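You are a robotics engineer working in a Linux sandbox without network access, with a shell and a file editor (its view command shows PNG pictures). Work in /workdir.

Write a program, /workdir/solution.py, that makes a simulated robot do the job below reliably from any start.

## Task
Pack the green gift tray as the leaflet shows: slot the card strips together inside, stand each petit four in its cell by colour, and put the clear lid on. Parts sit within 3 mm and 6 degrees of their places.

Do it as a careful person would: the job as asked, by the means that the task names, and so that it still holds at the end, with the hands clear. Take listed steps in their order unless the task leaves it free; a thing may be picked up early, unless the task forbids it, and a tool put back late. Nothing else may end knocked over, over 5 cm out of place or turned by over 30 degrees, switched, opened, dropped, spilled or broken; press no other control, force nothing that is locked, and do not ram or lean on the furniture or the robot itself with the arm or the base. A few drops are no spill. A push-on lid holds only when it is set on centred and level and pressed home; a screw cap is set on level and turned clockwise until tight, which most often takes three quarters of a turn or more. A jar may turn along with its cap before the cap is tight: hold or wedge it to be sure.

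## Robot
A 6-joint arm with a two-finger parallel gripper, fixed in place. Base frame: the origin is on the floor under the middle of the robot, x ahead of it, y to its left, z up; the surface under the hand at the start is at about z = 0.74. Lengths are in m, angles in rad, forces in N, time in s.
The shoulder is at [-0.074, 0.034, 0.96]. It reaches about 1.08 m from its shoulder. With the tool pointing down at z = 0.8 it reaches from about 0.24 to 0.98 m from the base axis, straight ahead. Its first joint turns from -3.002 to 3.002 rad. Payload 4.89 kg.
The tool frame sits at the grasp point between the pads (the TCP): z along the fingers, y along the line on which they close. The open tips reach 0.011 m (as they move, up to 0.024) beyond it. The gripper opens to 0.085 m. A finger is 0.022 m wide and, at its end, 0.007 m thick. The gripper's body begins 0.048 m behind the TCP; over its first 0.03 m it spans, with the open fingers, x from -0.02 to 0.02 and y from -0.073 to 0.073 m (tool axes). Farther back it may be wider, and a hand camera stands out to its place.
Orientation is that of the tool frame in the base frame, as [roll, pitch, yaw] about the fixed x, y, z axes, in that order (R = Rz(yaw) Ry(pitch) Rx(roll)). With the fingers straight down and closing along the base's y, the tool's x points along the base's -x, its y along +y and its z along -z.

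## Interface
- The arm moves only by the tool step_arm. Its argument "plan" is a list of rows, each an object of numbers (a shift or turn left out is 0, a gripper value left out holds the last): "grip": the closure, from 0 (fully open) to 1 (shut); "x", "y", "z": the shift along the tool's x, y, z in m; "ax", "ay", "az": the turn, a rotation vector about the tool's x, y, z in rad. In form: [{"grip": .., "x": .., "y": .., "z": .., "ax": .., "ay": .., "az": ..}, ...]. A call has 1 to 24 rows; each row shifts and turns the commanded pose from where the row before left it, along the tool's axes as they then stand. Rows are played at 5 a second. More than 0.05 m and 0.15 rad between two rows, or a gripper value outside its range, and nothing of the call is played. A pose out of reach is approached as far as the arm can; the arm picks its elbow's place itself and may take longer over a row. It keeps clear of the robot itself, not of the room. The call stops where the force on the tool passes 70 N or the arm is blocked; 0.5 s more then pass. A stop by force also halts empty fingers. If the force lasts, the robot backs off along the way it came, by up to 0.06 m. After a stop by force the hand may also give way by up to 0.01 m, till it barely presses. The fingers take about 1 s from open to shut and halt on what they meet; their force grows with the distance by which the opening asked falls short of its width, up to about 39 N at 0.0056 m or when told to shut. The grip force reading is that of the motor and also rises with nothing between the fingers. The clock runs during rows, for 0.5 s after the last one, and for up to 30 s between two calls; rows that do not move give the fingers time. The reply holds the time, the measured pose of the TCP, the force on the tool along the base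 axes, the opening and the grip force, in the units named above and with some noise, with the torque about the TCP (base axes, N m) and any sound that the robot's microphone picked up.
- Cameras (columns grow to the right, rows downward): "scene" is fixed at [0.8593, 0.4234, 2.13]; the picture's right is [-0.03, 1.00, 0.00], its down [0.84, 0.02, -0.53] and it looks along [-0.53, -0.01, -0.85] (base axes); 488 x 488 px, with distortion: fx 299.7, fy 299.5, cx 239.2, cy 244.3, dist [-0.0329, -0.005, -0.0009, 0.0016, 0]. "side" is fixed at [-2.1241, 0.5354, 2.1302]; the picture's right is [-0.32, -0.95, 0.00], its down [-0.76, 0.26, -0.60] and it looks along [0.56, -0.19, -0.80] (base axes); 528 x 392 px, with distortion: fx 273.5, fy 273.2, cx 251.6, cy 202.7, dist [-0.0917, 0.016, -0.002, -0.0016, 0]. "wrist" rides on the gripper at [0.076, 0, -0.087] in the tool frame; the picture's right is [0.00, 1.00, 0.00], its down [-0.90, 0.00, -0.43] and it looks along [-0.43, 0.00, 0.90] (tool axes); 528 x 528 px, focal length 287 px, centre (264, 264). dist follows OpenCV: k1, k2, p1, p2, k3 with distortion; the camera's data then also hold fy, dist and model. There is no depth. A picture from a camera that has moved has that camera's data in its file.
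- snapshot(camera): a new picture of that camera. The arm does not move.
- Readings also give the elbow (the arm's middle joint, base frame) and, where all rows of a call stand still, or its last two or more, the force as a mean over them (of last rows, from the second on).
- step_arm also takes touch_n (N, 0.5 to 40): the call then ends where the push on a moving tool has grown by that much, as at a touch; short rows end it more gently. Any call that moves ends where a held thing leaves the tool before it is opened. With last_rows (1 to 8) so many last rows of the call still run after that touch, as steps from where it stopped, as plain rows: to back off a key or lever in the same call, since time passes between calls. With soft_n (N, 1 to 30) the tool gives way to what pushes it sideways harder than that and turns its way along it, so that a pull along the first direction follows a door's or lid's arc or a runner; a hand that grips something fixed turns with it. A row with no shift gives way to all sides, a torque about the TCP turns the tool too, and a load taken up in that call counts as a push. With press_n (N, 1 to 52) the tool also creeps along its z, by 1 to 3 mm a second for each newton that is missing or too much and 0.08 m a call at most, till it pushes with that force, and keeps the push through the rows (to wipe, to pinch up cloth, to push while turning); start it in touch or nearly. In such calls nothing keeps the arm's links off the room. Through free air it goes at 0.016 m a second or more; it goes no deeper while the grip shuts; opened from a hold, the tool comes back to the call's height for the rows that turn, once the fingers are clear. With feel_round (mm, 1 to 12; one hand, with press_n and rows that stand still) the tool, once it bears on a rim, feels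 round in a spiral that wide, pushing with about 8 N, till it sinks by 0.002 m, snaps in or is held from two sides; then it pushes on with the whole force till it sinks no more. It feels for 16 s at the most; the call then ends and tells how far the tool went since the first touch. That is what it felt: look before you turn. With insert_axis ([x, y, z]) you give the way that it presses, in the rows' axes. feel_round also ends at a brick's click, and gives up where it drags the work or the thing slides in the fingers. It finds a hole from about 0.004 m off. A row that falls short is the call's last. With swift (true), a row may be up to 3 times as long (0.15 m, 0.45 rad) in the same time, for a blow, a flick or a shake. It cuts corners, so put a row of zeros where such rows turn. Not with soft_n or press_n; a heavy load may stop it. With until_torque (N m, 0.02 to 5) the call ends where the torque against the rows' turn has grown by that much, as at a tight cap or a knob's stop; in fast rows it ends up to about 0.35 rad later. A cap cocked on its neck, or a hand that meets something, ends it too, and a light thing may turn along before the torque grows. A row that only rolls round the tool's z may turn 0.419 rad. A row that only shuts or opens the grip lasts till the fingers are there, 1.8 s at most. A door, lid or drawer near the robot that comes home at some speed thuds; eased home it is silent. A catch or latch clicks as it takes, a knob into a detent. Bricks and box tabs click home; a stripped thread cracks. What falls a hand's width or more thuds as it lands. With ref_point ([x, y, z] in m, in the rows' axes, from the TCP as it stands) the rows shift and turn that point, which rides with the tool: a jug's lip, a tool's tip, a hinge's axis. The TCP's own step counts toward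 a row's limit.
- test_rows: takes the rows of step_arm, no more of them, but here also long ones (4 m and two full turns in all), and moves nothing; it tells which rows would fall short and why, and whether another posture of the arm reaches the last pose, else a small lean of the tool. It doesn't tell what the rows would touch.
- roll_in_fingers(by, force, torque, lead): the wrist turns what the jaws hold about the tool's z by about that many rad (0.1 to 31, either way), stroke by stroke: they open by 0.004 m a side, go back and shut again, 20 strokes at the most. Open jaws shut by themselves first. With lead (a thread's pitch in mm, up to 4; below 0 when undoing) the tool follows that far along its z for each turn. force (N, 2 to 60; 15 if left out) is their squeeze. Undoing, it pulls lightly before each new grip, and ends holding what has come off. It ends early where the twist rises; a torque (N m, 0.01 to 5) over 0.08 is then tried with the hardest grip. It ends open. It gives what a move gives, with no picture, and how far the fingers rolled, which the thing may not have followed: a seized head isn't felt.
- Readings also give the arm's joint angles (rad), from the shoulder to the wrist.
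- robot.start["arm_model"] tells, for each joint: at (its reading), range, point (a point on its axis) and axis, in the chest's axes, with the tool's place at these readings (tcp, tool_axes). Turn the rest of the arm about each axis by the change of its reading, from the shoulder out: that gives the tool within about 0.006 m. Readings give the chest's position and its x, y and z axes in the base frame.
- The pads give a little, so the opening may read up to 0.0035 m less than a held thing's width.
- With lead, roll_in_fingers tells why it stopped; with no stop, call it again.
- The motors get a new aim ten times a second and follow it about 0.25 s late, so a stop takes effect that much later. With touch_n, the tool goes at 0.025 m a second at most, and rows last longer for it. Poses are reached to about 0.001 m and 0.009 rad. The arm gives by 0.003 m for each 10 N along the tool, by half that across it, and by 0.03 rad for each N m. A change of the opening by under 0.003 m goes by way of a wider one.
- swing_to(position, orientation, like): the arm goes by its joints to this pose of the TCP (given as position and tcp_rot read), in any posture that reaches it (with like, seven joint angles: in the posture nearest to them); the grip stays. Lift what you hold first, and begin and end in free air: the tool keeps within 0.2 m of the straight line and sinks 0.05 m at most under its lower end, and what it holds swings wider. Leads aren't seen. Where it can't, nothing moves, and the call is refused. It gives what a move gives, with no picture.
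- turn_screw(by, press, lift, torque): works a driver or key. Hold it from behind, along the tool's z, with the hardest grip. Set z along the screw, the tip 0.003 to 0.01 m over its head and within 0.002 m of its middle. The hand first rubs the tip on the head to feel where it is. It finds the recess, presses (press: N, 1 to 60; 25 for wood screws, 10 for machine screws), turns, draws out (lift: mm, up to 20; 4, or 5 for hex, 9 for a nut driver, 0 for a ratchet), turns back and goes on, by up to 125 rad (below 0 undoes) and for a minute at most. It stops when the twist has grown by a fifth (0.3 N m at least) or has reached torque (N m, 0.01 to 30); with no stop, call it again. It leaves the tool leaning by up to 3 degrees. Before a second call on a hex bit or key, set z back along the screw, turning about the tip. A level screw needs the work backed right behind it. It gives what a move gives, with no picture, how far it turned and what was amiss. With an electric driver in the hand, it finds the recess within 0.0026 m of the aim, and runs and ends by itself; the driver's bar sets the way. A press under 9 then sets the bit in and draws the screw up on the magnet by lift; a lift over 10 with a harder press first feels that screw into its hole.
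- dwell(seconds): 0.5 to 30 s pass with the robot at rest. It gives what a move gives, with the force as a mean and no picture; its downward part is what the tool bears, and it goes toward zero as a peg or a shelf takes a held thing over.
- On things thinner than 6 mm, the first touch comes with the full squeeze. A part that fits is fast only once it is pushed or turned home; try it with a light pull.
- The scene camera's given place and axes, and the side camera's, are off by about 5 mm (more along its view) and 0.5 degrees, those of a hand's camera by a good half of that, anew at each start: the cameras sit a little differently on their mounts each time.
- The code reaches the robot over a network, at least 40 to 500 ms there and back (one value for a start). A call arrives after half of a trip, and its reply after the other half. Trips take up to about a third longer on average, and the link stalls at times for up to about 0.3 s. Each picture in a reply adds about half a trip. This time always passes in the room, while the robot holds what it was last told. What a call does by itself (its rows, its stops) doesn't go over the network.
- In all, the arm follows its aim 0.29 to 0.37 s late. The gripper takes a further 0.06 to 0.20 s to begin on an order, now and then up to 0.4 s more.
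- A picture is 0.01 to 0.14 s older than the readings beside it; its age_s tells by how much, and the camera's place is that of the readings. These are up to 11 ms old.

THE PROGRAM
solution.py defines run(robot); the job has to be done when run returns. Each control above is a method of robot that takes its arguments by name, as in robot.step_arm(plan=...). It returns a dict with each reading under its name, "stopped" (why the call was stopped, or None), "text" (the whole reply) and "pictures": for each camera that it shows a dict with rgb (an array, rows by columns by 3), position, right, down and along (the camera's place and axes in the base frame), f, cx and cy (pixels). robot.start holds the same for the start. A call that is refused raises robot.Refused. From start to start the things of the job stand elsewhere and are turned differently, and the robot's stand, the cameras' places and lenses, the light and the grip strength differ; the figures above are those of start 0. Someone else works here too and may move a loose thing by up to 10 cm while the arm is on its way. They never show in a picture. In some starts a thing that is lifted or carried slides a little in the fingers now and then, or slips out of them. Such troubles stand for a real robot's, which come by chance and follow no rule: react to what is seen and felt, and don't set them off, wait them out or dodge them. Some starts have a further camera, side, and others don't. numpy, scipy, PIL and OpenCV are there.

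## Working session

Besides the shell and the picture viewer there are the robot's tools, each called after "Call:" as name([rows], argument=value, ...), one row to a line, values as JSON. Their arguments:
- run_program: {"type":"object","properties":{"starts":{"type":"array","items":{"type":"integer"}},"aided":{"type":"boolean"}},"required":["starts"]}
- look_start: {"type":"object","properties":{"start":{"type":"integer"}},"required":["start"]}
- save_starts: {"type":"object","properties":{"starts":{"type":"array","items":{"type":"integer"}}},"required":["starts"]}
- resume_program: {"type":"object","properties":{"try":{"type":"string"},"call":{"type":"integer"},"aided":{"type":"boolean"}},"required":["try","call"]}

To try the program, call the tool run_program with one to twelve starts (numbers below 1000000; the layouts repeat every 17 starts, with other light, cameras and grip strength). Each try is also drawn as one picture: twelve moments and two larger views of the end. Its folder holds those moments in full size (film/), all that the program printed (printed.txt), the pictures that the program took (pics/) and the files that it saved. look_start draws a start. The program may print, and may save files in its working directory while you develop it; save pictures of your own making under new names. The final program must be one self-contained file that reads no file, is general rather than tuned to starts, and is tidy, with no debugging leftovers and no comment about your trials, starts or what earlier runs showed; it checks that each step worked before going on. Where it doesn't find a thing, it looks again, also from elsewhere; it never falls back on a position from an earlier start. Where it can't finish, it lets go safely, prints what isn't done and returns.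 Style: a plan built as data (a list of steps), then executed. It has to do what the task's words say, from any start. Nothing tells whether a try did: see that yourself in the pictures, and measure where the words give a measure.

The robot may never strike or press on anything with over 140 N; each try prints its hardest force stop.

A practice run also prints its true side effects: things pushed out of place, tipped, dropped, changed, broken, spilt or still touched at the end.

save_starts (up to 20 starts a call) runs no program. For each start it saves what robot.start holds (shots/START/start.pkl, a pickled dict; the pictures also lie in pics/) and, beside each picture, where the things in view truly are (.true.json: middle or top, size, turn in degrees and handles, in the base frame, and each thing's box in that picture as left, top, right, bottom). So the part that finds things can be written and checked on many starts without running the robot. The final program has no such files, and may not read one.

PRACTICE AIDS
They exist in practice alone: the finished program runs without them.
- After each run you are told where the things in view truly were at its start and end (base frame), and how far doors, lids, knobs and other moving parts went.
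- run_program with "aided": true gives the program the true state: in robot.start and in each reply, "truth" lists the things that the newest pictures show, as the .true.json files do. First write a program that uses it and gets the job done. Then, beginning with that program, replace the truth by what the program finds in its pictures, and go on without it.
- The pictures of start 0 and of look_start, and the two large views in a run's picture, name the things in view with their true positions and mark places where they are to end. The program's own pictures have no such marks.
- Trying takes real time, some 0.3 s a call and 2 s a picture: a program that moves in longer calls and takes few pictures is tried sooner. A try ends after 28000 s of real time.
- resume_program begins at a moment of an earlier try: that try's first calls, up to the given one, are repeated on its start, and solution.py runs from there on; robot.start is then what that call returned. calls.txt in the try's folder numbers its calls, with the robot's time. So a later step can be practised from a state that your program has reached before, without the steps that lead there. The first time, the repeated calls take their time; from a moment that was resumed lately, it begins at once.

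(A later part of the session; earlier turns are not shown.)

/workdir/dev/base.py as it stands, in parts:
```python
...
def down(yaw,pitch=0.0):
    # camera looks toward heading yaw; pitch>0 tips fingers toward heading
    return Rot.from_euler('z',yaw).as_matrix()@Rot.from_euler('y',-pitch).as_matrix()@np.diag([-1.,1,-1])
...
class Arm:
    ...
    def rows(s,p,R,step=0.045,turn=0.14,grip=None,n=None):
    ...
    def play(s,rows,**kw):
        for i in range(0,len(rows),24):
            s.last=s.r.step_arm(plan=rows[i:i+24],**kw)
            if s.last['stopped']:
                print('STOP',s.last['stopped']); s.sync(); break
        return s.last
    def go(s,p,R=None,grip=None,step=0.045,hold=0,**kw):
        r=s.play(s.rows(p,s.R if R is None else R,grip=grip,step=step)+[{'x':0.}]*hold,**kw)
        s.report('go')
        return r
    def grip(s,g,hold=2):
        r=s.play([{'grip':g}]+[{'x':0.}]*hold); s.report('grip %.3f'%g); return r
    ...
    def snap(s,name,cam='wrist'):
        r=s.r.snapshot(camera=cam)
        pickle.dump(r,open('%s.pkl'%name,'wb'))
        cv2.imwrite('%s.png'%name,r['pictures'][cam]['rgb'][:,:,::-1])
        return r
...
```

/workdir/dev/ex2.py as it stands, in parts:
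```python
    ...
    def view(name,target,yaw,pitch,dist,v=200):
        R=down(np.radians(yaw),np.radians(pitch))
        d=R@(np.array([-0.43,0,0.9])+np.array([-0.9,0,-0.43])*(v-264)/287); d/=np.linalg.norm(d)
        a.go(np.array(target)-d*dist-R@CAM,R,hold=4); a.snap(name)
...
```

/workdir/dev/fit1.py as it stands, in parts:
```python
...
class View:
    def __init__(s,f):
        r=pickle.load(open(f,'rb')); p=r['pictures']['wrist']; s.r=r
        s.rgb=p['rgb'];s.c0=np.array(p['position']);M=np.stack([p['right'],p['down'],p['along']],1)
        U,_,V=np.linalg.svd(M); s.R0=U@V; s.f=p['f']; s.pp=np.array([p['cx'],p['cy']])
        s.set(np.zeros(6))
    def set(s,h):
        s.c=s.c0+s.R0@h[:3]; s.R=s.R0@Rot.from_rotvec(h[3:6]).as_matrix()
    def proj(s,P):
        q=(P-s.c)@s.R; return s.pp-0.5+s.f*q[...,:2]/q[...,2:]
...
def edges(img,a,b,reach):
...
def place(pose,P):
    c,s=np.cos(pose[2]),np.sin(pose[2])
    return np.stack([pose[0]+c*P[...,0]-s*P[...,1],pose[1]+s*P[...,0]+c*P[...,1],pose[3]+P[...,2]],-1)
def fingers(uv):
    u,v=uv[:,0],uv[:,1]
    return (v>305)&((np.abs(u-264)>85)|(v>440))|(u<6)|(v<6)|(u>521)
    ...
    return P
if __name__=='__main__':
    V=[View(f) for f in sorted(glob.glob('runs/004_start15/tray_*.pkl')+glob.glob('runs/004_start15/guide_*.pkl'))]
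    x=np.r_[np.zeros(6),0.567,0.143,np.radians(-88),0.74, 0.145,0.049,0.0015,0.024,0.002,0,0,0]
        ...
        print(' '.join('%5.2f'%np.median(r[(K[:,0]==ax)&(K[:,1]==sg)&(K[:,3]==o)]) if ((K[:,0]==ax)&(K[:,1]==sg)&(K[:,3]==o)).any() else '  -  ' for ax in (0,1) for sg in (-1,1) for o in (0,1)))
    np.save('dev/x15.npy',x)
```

View /workdir/v/a.png

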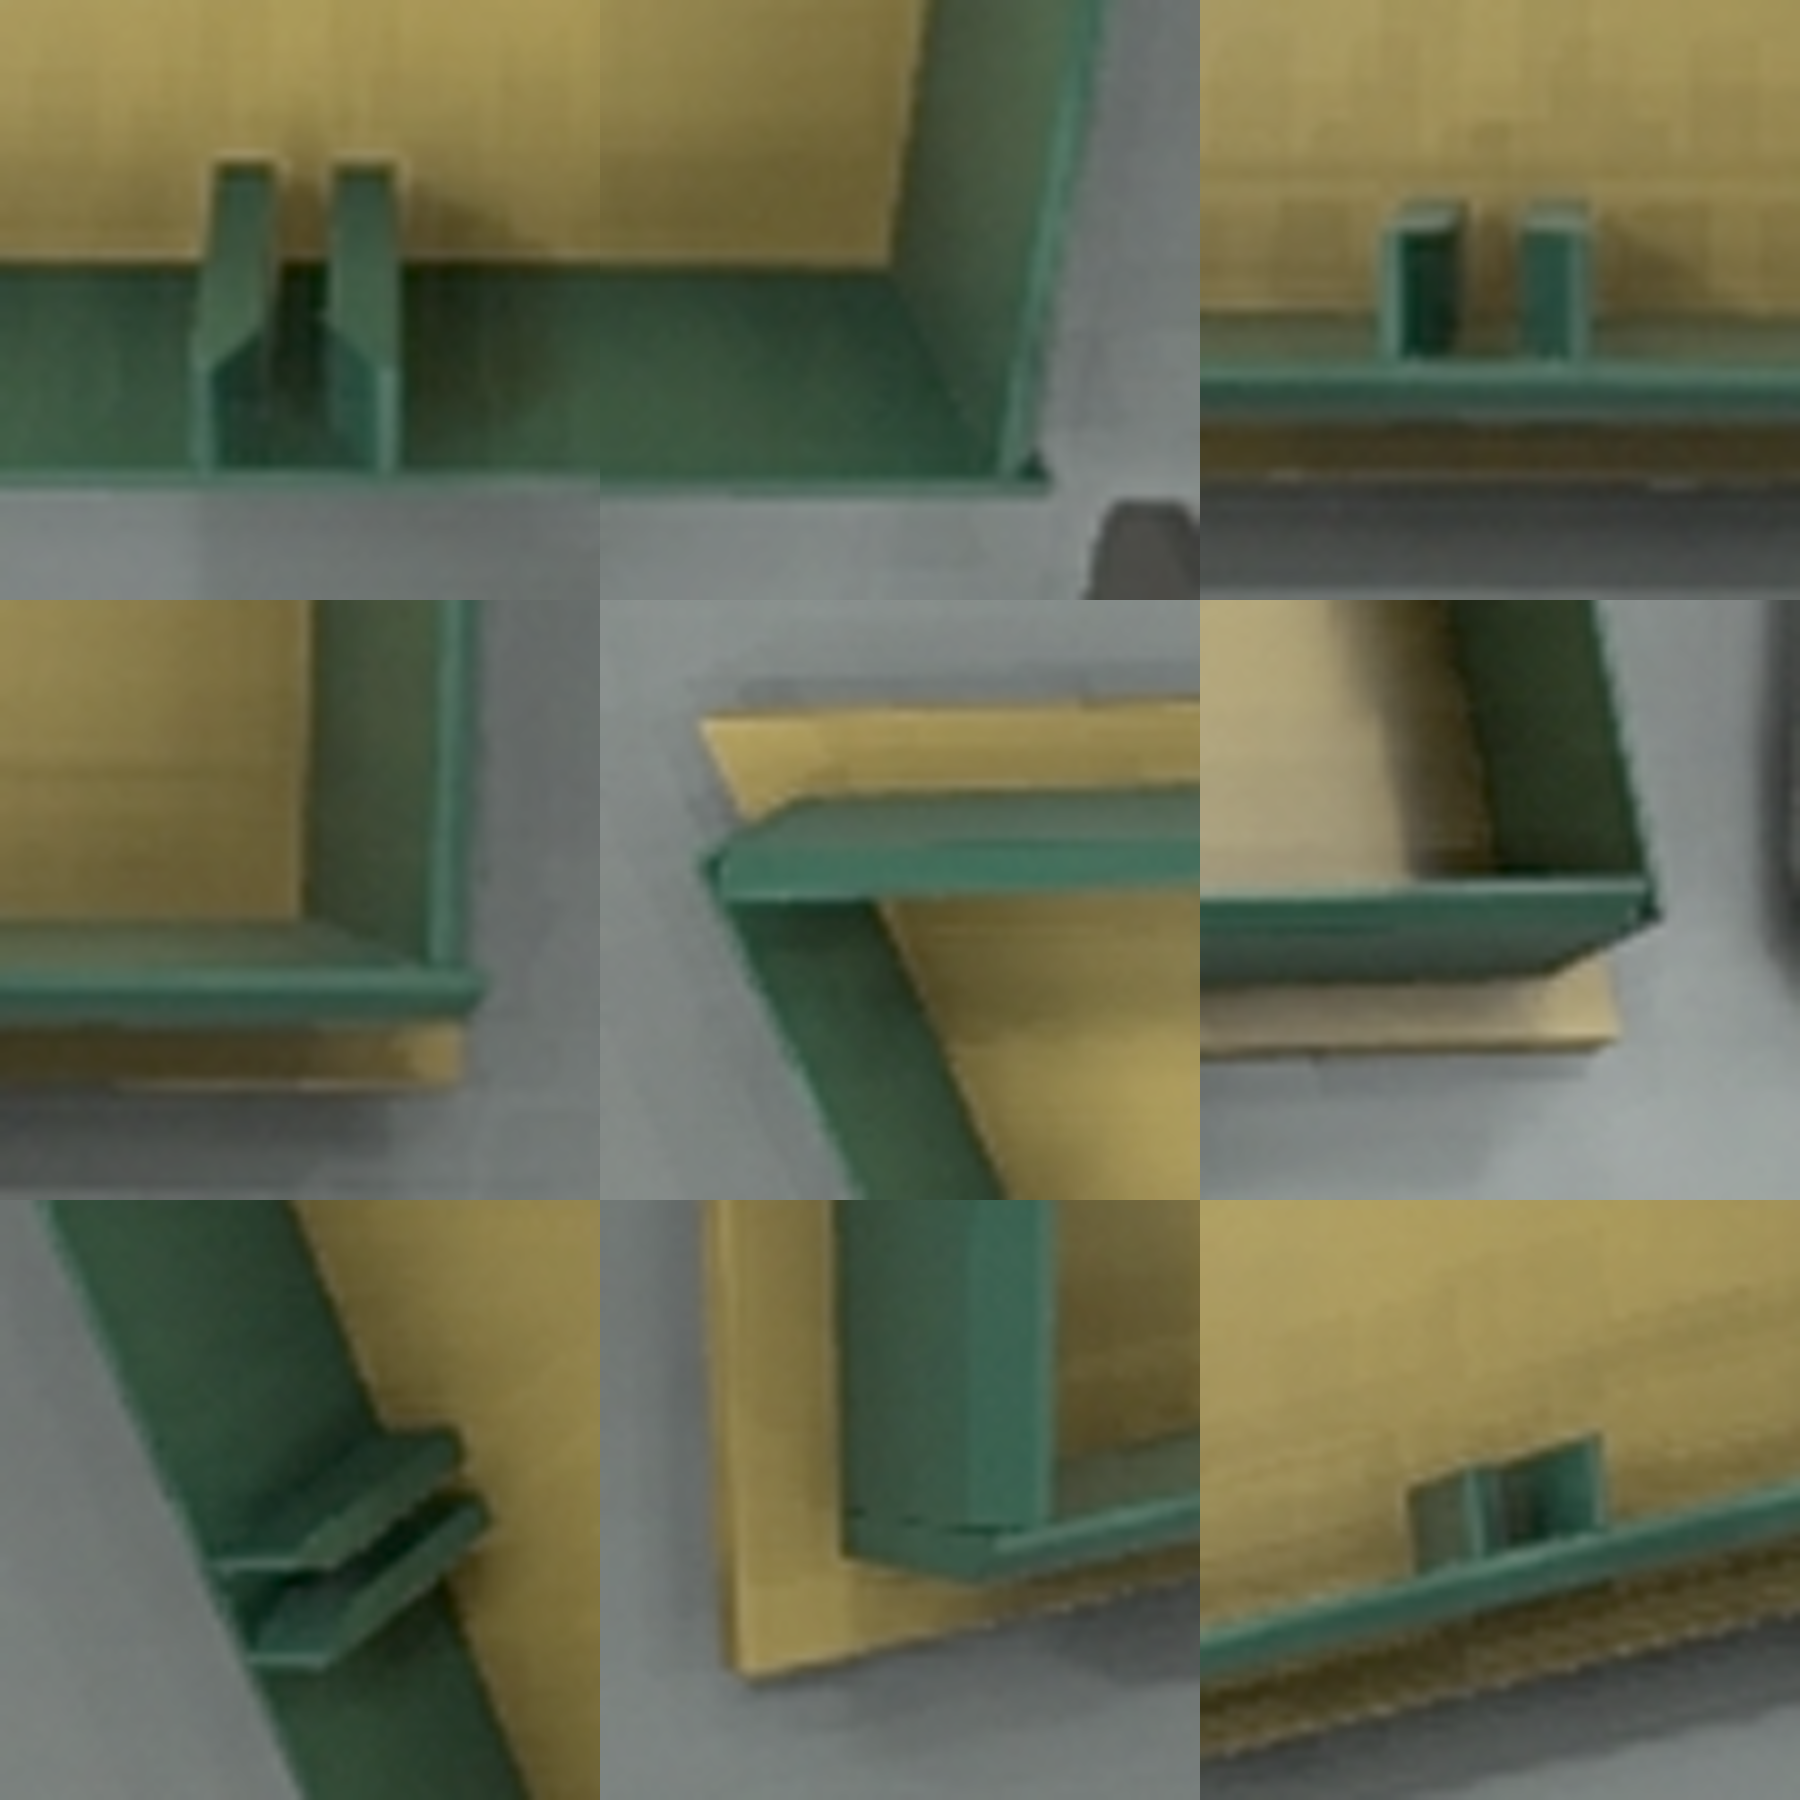

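```bash
cd /workdir; cat > dev/fit2.py <<'E'
import sys,glob;sys.path.insert(0,'dev')
from fit1 import *
# g: inner half L, inner half W, t, top, floor, t_top, z_ch
def section(g):
    return np.array([[0,g[4]],[0,g[3]],[g[5],g[3]],[g[2],g[6]],[g[2],g[4]]])
def tray_pts(view,pose,g):
    c=view.c-[pose[0],pose[1],pose[3]]; cl=np.array([np.cos(pose[2])*c[0]+np.sin(pose[2])*c[1],-np.sin(pose[2])*c[0]+np.cos(pose[2])*c[1]])
    out=[];S=section(g)
    for ax in (0,1):
        for sg in (-1,1):
            ss=np.linspace(-.125,.125,40) if ax==1 else np.r_[np.linspace(-.036,-.014,10),np.linspace(.014,.036,10)]
            ang=(S[:,0]+g[ax]-sg*cl[ax])/(c[2]-S[:,1])
            for s in ss:
                out.append((ax,sg,s,1,np.argmax(ang))); out.append((ax,sg,s,0,np.argmin(ang)))
    return np.array(out,float)
def tray_xyz(K,g,shift=0):
    ax=K[:,0].astype(int); outer=K[:,3]; S=section(g)[K[:,4].astype(int)]
    w=np.array(g[:2])[ax]+S[:,0]+shift*(2*outer-1)
    P=np.zeros((len(K),3)); i=np.arange(len(K))
    P[i,ax]=K[:,1]*w; P[i,1-ax]=K[:,2]; P[:,2]=S[:,1]
    return P
if __name__=='__main__':
    V=[View(f) for f in sorted(glob.glob('runs/004_start15/tray_*.pkl')+glob.glob('runs/004_start15/guide_*.pkl'))]
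    x=np.r_[np.zeros(6),0.567,0.143,np.radians(-88),0.74, 0.144,0.048,0.003,0.024,0.003,0.0006,0.017,0,0]
    for reach in (8,5,3,2,2,2):
        obs=[]
        for v in V:
            v.set(x[:6]); pose=x[6:10]; g=x[10:17]
            K=tray_pts(v,pose,g); a=v.proj(place(pose,tray_xyz(K,g)))
            K2=K.copy();K2[:,2]+=1e-3; t=v.proj(place(pose,tray_xyz(K2,g)))-a; n=np.stack([-t[:,1],t[:,0]],1); n/=np.linalg.norm(n,axis=1)[:,None]
            n*=np.sign(((v.proj(place(pose,tray_xyz(K,g,1e-3)))-a)*n).sum(1))[:,None]
            off,st=edges(v.rgb[...,0]-0.55*v.rgb[...,1],a,n,reach)
            ok=~fingers(a)&(st>3)
            obs.append((v,K[ok],(a+n*off[:,None])[ok],n[ok]))
        def res(x,split=False):
            r=[]
            for v,K,m,n in obs:
                v.set(x[:6]); v.f=286.8+x[18]; r.append(((v.proj(place(x[6:10],tray_xyz(K,x[10:17])))-m)*n).sum(1)+x[17])
            if split: return r
            return np.r_[np.concatenate(r),(x[13]-0.024)*1e6,x[18]*float(sys.argv[1])]
        s=least_squares(res,x,loss='soft_l1',f_scale=0.2,x_scale='jac'); x=s.x
        np.set_printoptions(suppress=True,linewidth=200)
        print(reach,np.round(x[:3]*1e3,2),np.round(np.degrees(x[3:6]),3),np.round(x[6:8],5),np.degrees(x[8]).round(3),x[9].round(5),np.round(x[10:17]*1e3,2),x[17:].round(3),np.median(np.abs(s.fun)).round(3))
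    for (v,K,m,n),r in zip(obs,res(x,True)):
        print(' '.join('%5.2f(%d)'%(np.median(r[k]),K[k,4][0]) if (k:=(K[:,0]==ax)&(K[:,1]==sg)&(K[:,3]==o)).any() else '  -     ' for ax in (0,1) for sg in (-1,1) for o in (0,1)))
    np.save('dev/x15.npy',x)
E
python3 dev/fit2.py 0.01;python3 dev/fit2.py 1000 | head -6
```

```text
8 [ 1.23 -0.8   3.26] [ 0.105 -0.344 -0.088] [0.56722 0.14143] -88.288 0.73849 [143.57  48.14   2.67  24.     5.55   1.99  22.84] [ 0.019 -0.011] 0.207
5 [ 1.41 -0.96  3.37] [ 0.102 -0.375 -0.135] [0.56722 0.14165] -88.256 0.73887 [143.59  47.98   2.84  24.     5.28   1.51  21.96] [-0.032  0.442] 0.15
3 [ 1.51 -0.87  3.25] [ 0.117 -0.391 -0.156] [0.56721 0.14167] -88.244 0.73875 [143.6   47.96   2.96  24.     5.49   1.74  21.91] [-0.081  0.432] 0.139
2 [ 1.5  -0.89  3.24] [ 0.116 -0.389 -0.158] [0.56721 0.14168] -88.245 0.73889 [143.6   47.97   2.92  24.     5.3    1.57  21.86] [-0.079  0.52 ] 0.14
2 [ 1.5  -0.87  3.26] [ 0.116 -0.391 -0.151] [0.56721 0.14168] -88.252 0.73876 [143.61  47.96   2.97  24.     5.48   1.76  21.85] [-0.093  0.396] 0.14
2 [ 1.49 -0.9   3.23] [ 0.117 -0.387 -0.16 ] [0.56721 0.14168] -88.243 0.73894 [143.61  47.98   2.89  24.     5.22   1.49  21.87] [-0.072  0.57 ] 0.14
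  -        -       0.23(0) -0.48(2) -0.06(0) -0.25(3) -0.28(0)  0.82(3)
  -        -       0.07(0)  0.61(3) -0.50(0)  0.25(3)  0.39(0) -0.39(3)
-0.14(0)  0.16(2)  0.38(0) -0.36(2)  0.57(0)  0.04(3)  0.00(0) -0.32(3)
 0.58(0) -0.52(2) -0.16(0)  0.13(2)  0.02(0) -0.12(3)  0.16(1)  0.82(4)
 0.41(0) -0.29(2)  0.01(0) -0.08(2)  0.06(0)  0.06(2)  0.04(1) -0.18(4)
 0.11(0)  0.24(2)  0.11(0)  0.40(3) -0.36(0)  0.42(3)  0.30(0) -0.59(3)
 0.23(0) -0.00(2)   -        -       0.07(0) -0.24(3) -0.24(0)  0.18(3)
-2.62(0) -0.21(3) -0.15(0)  0.04(2) -0.01(0)  0.05(3) -0.04(0) -0.00(3)
-0.59(0)  0.42(2)  0.20(0)  0.64(3) -0.15(0)  0.13(3)  0.01(0) -0.07(3)
-0.38(0)  0.02(2)  0.02(0)  0.26(2) -0.24(0)  0.12(3)  0.01(0) -0.12(3)
 0.09(0)  0.08(2) -0.04(0)  0.51(3)  0.37(1) -0.06(4) -0.09(0)  0.02(3)
 0.21(0) -0.14(2)  0.17(0) -0.03(2) -0.14(1) -0.10(4) -0.00(0)  0.09(2)
-0.99(0) -0.86(3)  0.06(0)  0.12(2)  0.65(0) -0.06(3) -0.06(0) -0.02(3)
  -        -       0.11(0)  0.03(2) -0.16(0) -0.05(3) -0.07(0) -0.07(3)
-0.00(0) -0.07(2) -0.03(0) -1.01(3)  0.07(0) -0.11(3) -0.12(0)  0.06(3)
-0.20(0)  0.51(3)  0.11(0)  0.29(3)  0.01(0) -0.10(3) -0.06(0)  0.01(3)
8 [ 1.23 -0.8   3.25] [ 0.105 -0.344 -0.088] [0.56722 0.14143] -88.288 0.73848 [143.56  48.14   2.67  24.     5.55   1.99  22.84] [ 0.018 -0.   ] 0.207
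5 [ 1.39 -0.86  3.52] [ 0.109 -0.372 -0.13 ] [0.56722 0.14166] -88.259 0.73888 [143.7   48.02   2.85  24.     5.3    1.52  21.95] [-0.03  0.  ] 0.149
3 [ 1.49 -0.77  3.39] [ 0.125 -0.388 -0.154] [0.56722 0.14168] -88.245 0.73875 [143.72  47.99   2.96  24.     5.51   1.77  21.92] [-0.084  0.   ] 0.139
2 [ 1.48 -0.78  3.41] [ 0.125 -0.386 -0.154] [0.56721 0.14169] -88.248 0.7389 [143.73  48.01   2.93  24.     5.33   1.6   21.85] [-0.082  0.   ] 0.14
2 [ 1.48 -0.78  3.39] [ 0.123 -0.388 -0.148] [0.56721 0.14169] -88.254 0.73876 [143.71  47.99   2.98  24.     5.51   1.79  21.87] [-0.095  0.   ] 0.14
2 [ 1.47 -0.76  3.42] [ 0.128 -0.385 -0.157] [0.56721 0.14169] -88.244 0.73898 [143.76  48.03   2.89  24.     5.23   1.49  21.89] [-0.069  0.   ] 0.14
```

```bash
cd /workdir; cat > dev/fit3.py <<'E'
import sys,glob;sys.path.insert(0,'dev')
from fit2 import *
np.set_printoptions(suppress=True,linewidth=250,precision=2)
x=np.load('dev/x15.npy');pose=x[6:10]; g=x[10:17]
for name in ['guide_a','guide_b','tray_00','tray_01','tray_03']:
    v=View('runs/004_start15/%s.pkl'%name); v.set(x[:6]); print(name,v.r['pictures']['wrist']['age_s'])
    K=tray_pts(v,pose,g); a=v.proj(place(pose,tray_xyz(K,g)))
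    K2=K.copy();K2[:,2]+=1e-3; t=v.proj(place(pose,tray_xyz(K2,g)))-a; n=np.stack([-t[:,1],t[:,0]],1); n/=np.linalg.norm(n,axis=1)[:,None]
    n*=np.sign(((v.proj(place(pose,tray_xyz(K,g,1e-3)))-a)*n).sum(1))[:,None]
    off,st=edges(v.rgb[...,0]-0.55*v.rgb[...,1],a,n,2)
    ok=~fingers(a)
    for sg in (-1,1):
        for o in (0,1):
            k=ok&(K[:,0]==1)&(K[:,1]==sg)&(K[:,3]==o); print(sg,o,np.round(off[k],1))
v=View('runs/004_start15/tray_01.pkl')
print(v.rgb[120:140,200].T); print(v.rgb[238:262,200].T)
E
python3 dev/fit3.py
```

```text
guide_a 0.044
-1 0 [-0.2 -0.3 -0.2 -0.2  0.   0.1 -0.1  0.1  0.  -0.1  0.   0.2  0.2  0.   0.2 -0.1]
-1 1 [ 0.4  0.2  0.2  0.3  0.1  0.2  0.2 -0.   0.1 -0.   0.3  0.1  0.1  0.1 -0. ]
1 0 [0.4 0.4 0.3 0.3 0.4 0.3 0.3 0.3 0.3 0.3 0.3 0.2 0.2 0.3 0.3 0.4]
1 1 [-1.  -1.1 -1.2 -1.3 -1.  -1.2 -0.7 -1.  -1.  -1.  -1.2 -0.8 -0.8 -1.  -0.9]
guide_b 0.026
-1 0 [0.5 0.2 0.5 0.4 0.4 0.6 0.4 0.9 0.4 0.4 0.7 0.5 0.4 0.3 0.7 0.5 0.4]
-1 1 [-0.4 -0.3 -0.4 -0.3 -0.4 -0.3 -0.5 -0.3 -0.5 -0.3 -0.5 -0.3 -0.6 -0.4 -0.7 -0.5]
1 0 [-0.4 -0.4 -0.4 -0.4 -0.3 -0.6 -0.3 -0.6 -0.4 -0.5 -0.3 -0.5 -0.3 -0.5 -0.5 -0.4 -0.6 -0.4]
1 1 [ 0.3  0.2  0.1  0.3  0.3 -0.1  0.4  0.1  0.3  0.4 -0.4  0.1 -0.1  0.2  0.2  0.5]
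tray_00 0.023
-1 0 [ 0.5 -0.1 -0.7 -1.3 -0.6 -0.6 -0.7  0.2 -0.9 -0.8 -1.3  0.6 -0.6 -0.8  0.5 -0.6 -0.5 -0.9  0.2 -0.9 -0.5  0.2  0.3 -0.4 -0.8  0.1 -0.9 -0.5  0.2  0.5 -0.9 -0.9  0.6 -1.  -0.7 -0.8 -0.8 -1.1 -0.5 -0.7]
-1 1 [-0.2 -0.2 -0.1 -0.3 -0.3 -0.1 -0.1 -0.3 -0.1 -0.  -0.3 -0.2 -0.1 -0.2 -0.2 -0.1 -0.1 -0.3 -0.1 -0.  -0.2 -0.2 -0.  -0.2 -0.2 -0.  -0.1 -0.2 -0.1 -0.  -0.3 -0.2 -0.1 -0.3 -0.2 -0.  -0.1 -0.2 -0.1 -0. ]
1 0 [-0.   0.1  0.2  0.  -0.2 -0.1  0.   0.  -0.  -0.2 -0.1 -0.1  0.   0.  -0.2 -0.2 -0.1 -0.   0.  -0.  -0.3 -0.2 -0.  -0.  -0.  -0.3 -0.2 -0.1 -0.1 -0.  -0.2 -0.3 -0.2 -0.1 -0.1 -0.1 -0.3 -0.2 -0.2 -0.1]
1 1 [ 0.2  0.1  0.1 -0.4  0.2  0.2  0.2  0.3 -0.7  0.6  0.5  0.5 -2.3 -0.1  0.   0.3  0.3  0.2 -0.3  0.3  0.5  0.5  0.2 -0.2 -0.1  0.3  0.3  0.8  0.8 -0.8 -0.4  0.5  1.   0.7 -0.2  0.1  0.3  0.3  0.5 -0.1]
tray_01 0.039
-1 0 [-0.3 -0.  -0.1 -0.3 -0.2 -0.1  0.  -0.1 -0.1  0.1  0.1 -0.1 -0.1  0.2 -0.1 -0.1 -0.3 -0.3 -0.1 -0.  -0.2 -0.2  0.1 -0.  -0.  -0.3 -0.3 -0.  -0.  -0.2 -0.2 -0.  -0.2 -0.2 -0.3  0.  -0.1 -0.1 -0.1 -0.3]
-1 1 [ 0.4  0.4 -0.4 -0.1  0.3  0.3 -0.4  0.1  0.5  0.6 -1.  -1.7  0.2 -0.8 -0.3  0.   0.5  0.6 -0.8 -0.2  0.2 -0.9 -0.4  0.   0.4  0.6 -0.4 -0.1  0.3  0.5 -0.1 -0.1  0.2  0.3 -0.2 -0.2  0.2  0.4 -0.  -0.2]
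1 0 [-0.8 -0.4 -0.2 -0.5 -0.5 -0.2 -0.2 -0.4 -0.6 -0.4 -0.3 -0.1 -0.3 -0.3 -0.1 -0.1 -0.2 -0.3 -0.2 -0.1 -0.1 -0.4 -0.3 -0.2 -0.1 -0.4 -0.4 -0.3 -0.  -0.2 -0.3 -0.2 -0.1 -0.1 -0.3 -0.2 -0.1 -0.  -0.3 -0.4]
1 1 [-0.9 -0.9 -0.9 -0.5 -0.8 -0.8 -0.8 -0.9 -0.4 -0.8 -0.9 -0.9 -0.8 -0.6 -0.8 -1.  -1.  -0.8 -0.8 -1.  -1.1 -1.1 -0.7 -0.9 -1.1 -1.1 -1.  -0.6 -0.9 -1.  -0.9 -0.9 -0.6 -1.  -1.1 -1.  -0.8 -0.7 -0.9 -1. ]
tray_03 0.025
-1 0 [ 0.4  0.4  0.4  0.4  0.4  0.4  0.2  0.4  0.2  0.2  0.5  0.4  0.5  0.1  0.4  0.3  0.3  0.6  0.6  0.5  0.4  0.1 -0.2  0.  -0.2  0.1  0.1  0.5 -0.1 -0.4 -1.1  0.4 -1.9  0.3 -0.9 -0.5  0.1  0.7  0.  -1. ]
-1 1 [-0.5 -0.5 -0.5 -0.4 -0.5 -0.5 -0.5 -0.5 -0.5 -0.5 -0.5 -0.5 -0.5 -0.5 -0.5 -0.5 -0.5 -0.5 -0.5 -0.5 -0.5 -0.5 -0.5 -0.5 -0.5 -0.5 -0.5 -0.6 -0.5 -0.5 -0.4 -0.4 -0.5 -0.4 -0.5 -0.4 -0.5 -0.5 -0.5 -0.5]
1 0 [-0.4 -0.3 -0.3 -0.3 -0.3 -0.3 -0.2 -0.4 -0.3 -0.3 -0.3 -0.3 -0.4 -0.3 -0.4 -0.3 -0.3 -0.4 -0.3 -0.3 -0.3 -0.3 -0.4 -0.4 -0.4 -0.4 -0.4 -0.4 -0.4 -0.4 -0.4 -0.4 -0.3 -0.4 -0.5 -0.4 -0.4 -0.4 -0.5 -0.4]
1 1 [0.4 0.4 0.4 0.4 0.6 0.4 0.6 0.4 0.4 0.7 0.6 0.4 0.5 1.  0.5 0.7 0.4 0.5 0.6 0.4 0.5 0.6 0.5 0.3 0.4 0.6 0.6 0.4 0.5 0.3 0.1 0.5 0.6 0.6 0.6 0.3 0.4 0.7 1.  0.8]
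[[ 96  96  95  89  69  49  26  26  28  27  26  24  22  22  22  21  31  53  59  63]
 [103 103 104 104  90  69  40  35  35  34  32  30  28  28  26  24  29  47  51  53]
 [100 100 100  97  78  55  25  19  18  17  16  14  12  13  12   8   9  22  22  22]]
[[143 144 142 135 131 115 112 111 120 112  84  41  23  33  62  64  69  66  71  76  91  89  71  66]
 [124 125 123 116 113  98  96  95 107 109 100  70  51  53  69  61  61  57  61  66  82  83  71  70]
 [ 68  69  67  61  60  47  46  46  59  67  70  49  35  38  51  37  32  25  27  30  47  58  59  66]]
```

```bash
cd /workdir; cat > dev/ex3.py <<'E'
def run(robot):
    a=Arm(robot)
    log=[]
    def mv(p,R=None,hold=1,tag=''):
        a.play(a.rows(p,a.R if R is None else R)+[{'x':0.}]*hold)
        l=a.last; log.append((tag,a.p.copy(),a.R.copy(),l['position'],l['tcp_rot'],l['joint angles']))
    mv([0.5,0.3,0.95],down(0.5),3)
    for ax in range(3):
        e=np.eye(3)[ax]
        for s in [1]*14+[-1]*14:
            mv(a.p+e*s*0.0004,tag='ax%d'%ax,hold=0)
    for s in [1]*8+[-1]*8:
        mv(a.p,Rot.from_euler('z',s*0.0015).as_matrix()@a.R,tag='yaw',hold=0)
    for k in range(3):
        for s in [-1]*8+[1]*8: mv(a.p+[0,0,s*0.01],tag='z',hold=1)
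    pickle.dump((log,robot.start['arm_model']),open('log.pkl','wb'))
    # strips
    yaw=np.radians(-11); n=np.array([np.cos(yaw),np.sin(yaw),0])
    for name,c,off in (('short',[0.45,-0.071,0.772],0.0),):
        R=down(yaw); c=np.array(c)
        a.go(c+[0,0,0.1],R,grip=0.8,hold=3); a.snap(name+'_0')
        a.go(c+[0,0,0.04],hold=1); a.snap(name+'_1')
        a.go(c+[0,0,0.014],hold=1,step=0.01);a.snap(name+'_2')
        a.grip(1.0); a.snap(name+'_3')
        a.go(c+[0,0,0.04],step=0.005,hold=1); a.go(c+[0,0,0.15],hold=1); a.snap(name+'_4')
        a.go([0.35,0.1,1.1])
        cam=np.array(robot.start['pictures']['scene']['position']); al=robot.start['pictures']['scene']['along']
        a.go(cam+al*0.30+[0,0,0.03],down(np.radians(63)),hold=2); a.snap(name+'_s','scene'); a.snap(name+'_5')
        a.go(cam+al*0.22+[0,0,0.02],down(np.radians(63)),hold=2); a.snap(name+'_t','scene')
E
cat dev/base.py dev/ex3.py > solution.py
```

```text
(no output)
```

Call:
run_program(starts=[15])

```text
start 15: the program ran to its end; ended at 181 s after 166 calls; force stops 0; side effects: gift strip is still touched; picture: runs/005_start15/film.png
truly, at the start (base frame, m): green gift tray middle [0.567, 0.143, 0.752], turned -88.0 degrees; long card strip middle [0.495, -0.207, 0.759], turned -11.0 degrees; short card strip middle [0.45, -0.071, 0.759], turned -11.0 degrees; short card strip middle [0.443, -0.11, 0.759], turned -11.0 degrees; short card strip middle [0.435, -0.149, 0.759], turned -11.0 degrees; short card strip middle [0.588, -0.097, 0.759], turned -11.0 degrees; short card strip middle [0.58, -0.137, 0.759], turned -11.0 degrees; brown chocolate petit four middle [0.44, 0.646, 0.757], turned 1.0 degrees; pink raspberry petit four middle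 [0.362, 0.472, 0.757], turned 58.0 degrees; green pistachio petit four middle [0.333, 0.385, 0.757], turned 94.0 degrees; brown chocolate petit four middle [0.475, 0.522, 0.761], turned 73.0 degrees; pink raspberry petit four middle [0.455, 0.441, 0.761], turned -98.0 degrees; green pistachio petit four middle [0.463, 0.388, 0.761], turned -102.0 degrees; green pistachio petit four middle [0.522, 0.375, 0.761], turned -102.0 degrees; pink raspberry petit four middle [0.534, 0.434, 0.761], turned -102.0 degrees; brown chocolate petit four middle [0.547, 0.493, 0.761], turned -102.0 degrees
truly, at the end (base frame, m): green gift tray middle [0.567, 0.143, 0.752], turned -88.0 degrees; long card strip middle [0.495, -0.207, 0.759], turned -11.0 degrees; short card strip middle [0.205, 0.421, 1.144], turned 63.0 degrees; short card strip middle [0.443, -0.11, 0.759], turned -11.0 degrees; short card strip middle [0.435, -0.149, 0.759], turned -11.0 degrees; short card strip middle [0.588, -0.097, 0.759], turned -11.0 degrees; short card strip middle [0.58, -0.137, 0.759], turned -11.0 degrees; brown chocolate petit four middle [0.44, 0.646, 0.757], turned 1.0 degrees; pink raspberry petit four middle [0.362, 0.472, 0.757], turned 58.0 degrees; green pistachio petit four middle [0.333, 0.385, 0.757], turned 94.0 degrees; brown chocolate petit four middle [0.475, 0.522, 0.761], turned 73.0 degrees; pink raspberry petit four middle [0.455, 0.441, 0.761], turned -98.0 degrees; green pistachio petit four middle [0.463, 0.388, 0.761], turned -102.0 degrees; green pistachio petit four middle [0.522, 0.375, 0.761], turned -102.0 degrees; pink raspberry petit four middle [0.534, 0.434, 0.761], turned -102.0 degrees; brown chocolate petit four middle [0.547, 0.493, 0.761], turned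 -102.0 degrees
go t 163.2 pos [0.4492, -0.0725, 0.8724] err mm [-0.8 -1.5  0.4] rot [-0.0006  0.0001  0.0034] F [0.0, 0.3, -0.6] T [-0.01, 0.0, 0.0] w 0.0164 gf 0.1 pics []
go t 164.9 pos [0.4492, -0.0714, 0.8119] err mm [-0.8 -0.4 -0.1] rot [-0.0006  0.0001  0.0034] F [-1.0, 0.5, 0.3] T [0.02, -0.01, -0.02] w 0.0164 gf 0.1 pics []
go t 166.7 pos [0.4502, -0.0712, 0.7863] err mm [ 0.2 -0.2  0.3] rot [-0.0006  0.0001  0.0034] F [0.0, -0.7, -0.1] T [-0.01, -0.03, 0.0] w 0.0164 gf 0.1 pics []
grip 1.000 t 169.0 pos [0.4502, -0.0711, 0.7864] err mm [ 0.2 -0.1  0.4] rot [-0.0006  0.0001  0.0014] F [-0.4, 0.8, 0.0] T [0.01, -0.01, -0.06] w 0.0019 gf 28.1 pics []
go t 171.4 pos [0.451, -0.0707, 0.8118] err mm [ 1.   0.3 -0.2] rot [-0.0006  0.0001  0.0034] F [0.3, 0.1, -0.5] T [0.03, 0.0, 0.03] w 0.0019 gf 28.2 pics []
go t 173.0 pos [0.4507, -0.0703, 0.9207] err mm [ 0.7  0.7 -1.3] rot [-0.0002  0.0021  0.0034] F [-0.1, 0.2, 0.2] T [0.02, 0.01, 0.01] w 0.0019 gf 28.7 pics []
go t 175.2 pos [0.3497, 0.1003, 1.0995] err mm [-0.3  0.3 -0.5] rot [-0.0006  0.0001  0.0034] F [0.1, 0.5, 0.6] T [-0.02, 0.05, 0.01] w 0.0019 gf 27.6 pics []
go t 178.4 pos [0.2594, 0.3946, 1.1303] err mm [-0.1  0.9  0.8] rot [-0.0025 -0.0005  0.002 ] F [-0.5, -0.7, -0.1] T [-0.01, 0.01, -0.03] w 0.0019 gf 27.8 pics []
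go t 180.5 pos [0.2047, 0.4211, 1.1711] err mm [ 0.5 -0.6  0.9] rot [-0.0021  0.0004  0.002 ] F [-0.3, -0.7, -0.6] T [-0.03, -0.01, -0.03] w 0.0019 gf 28.3 pics []
```

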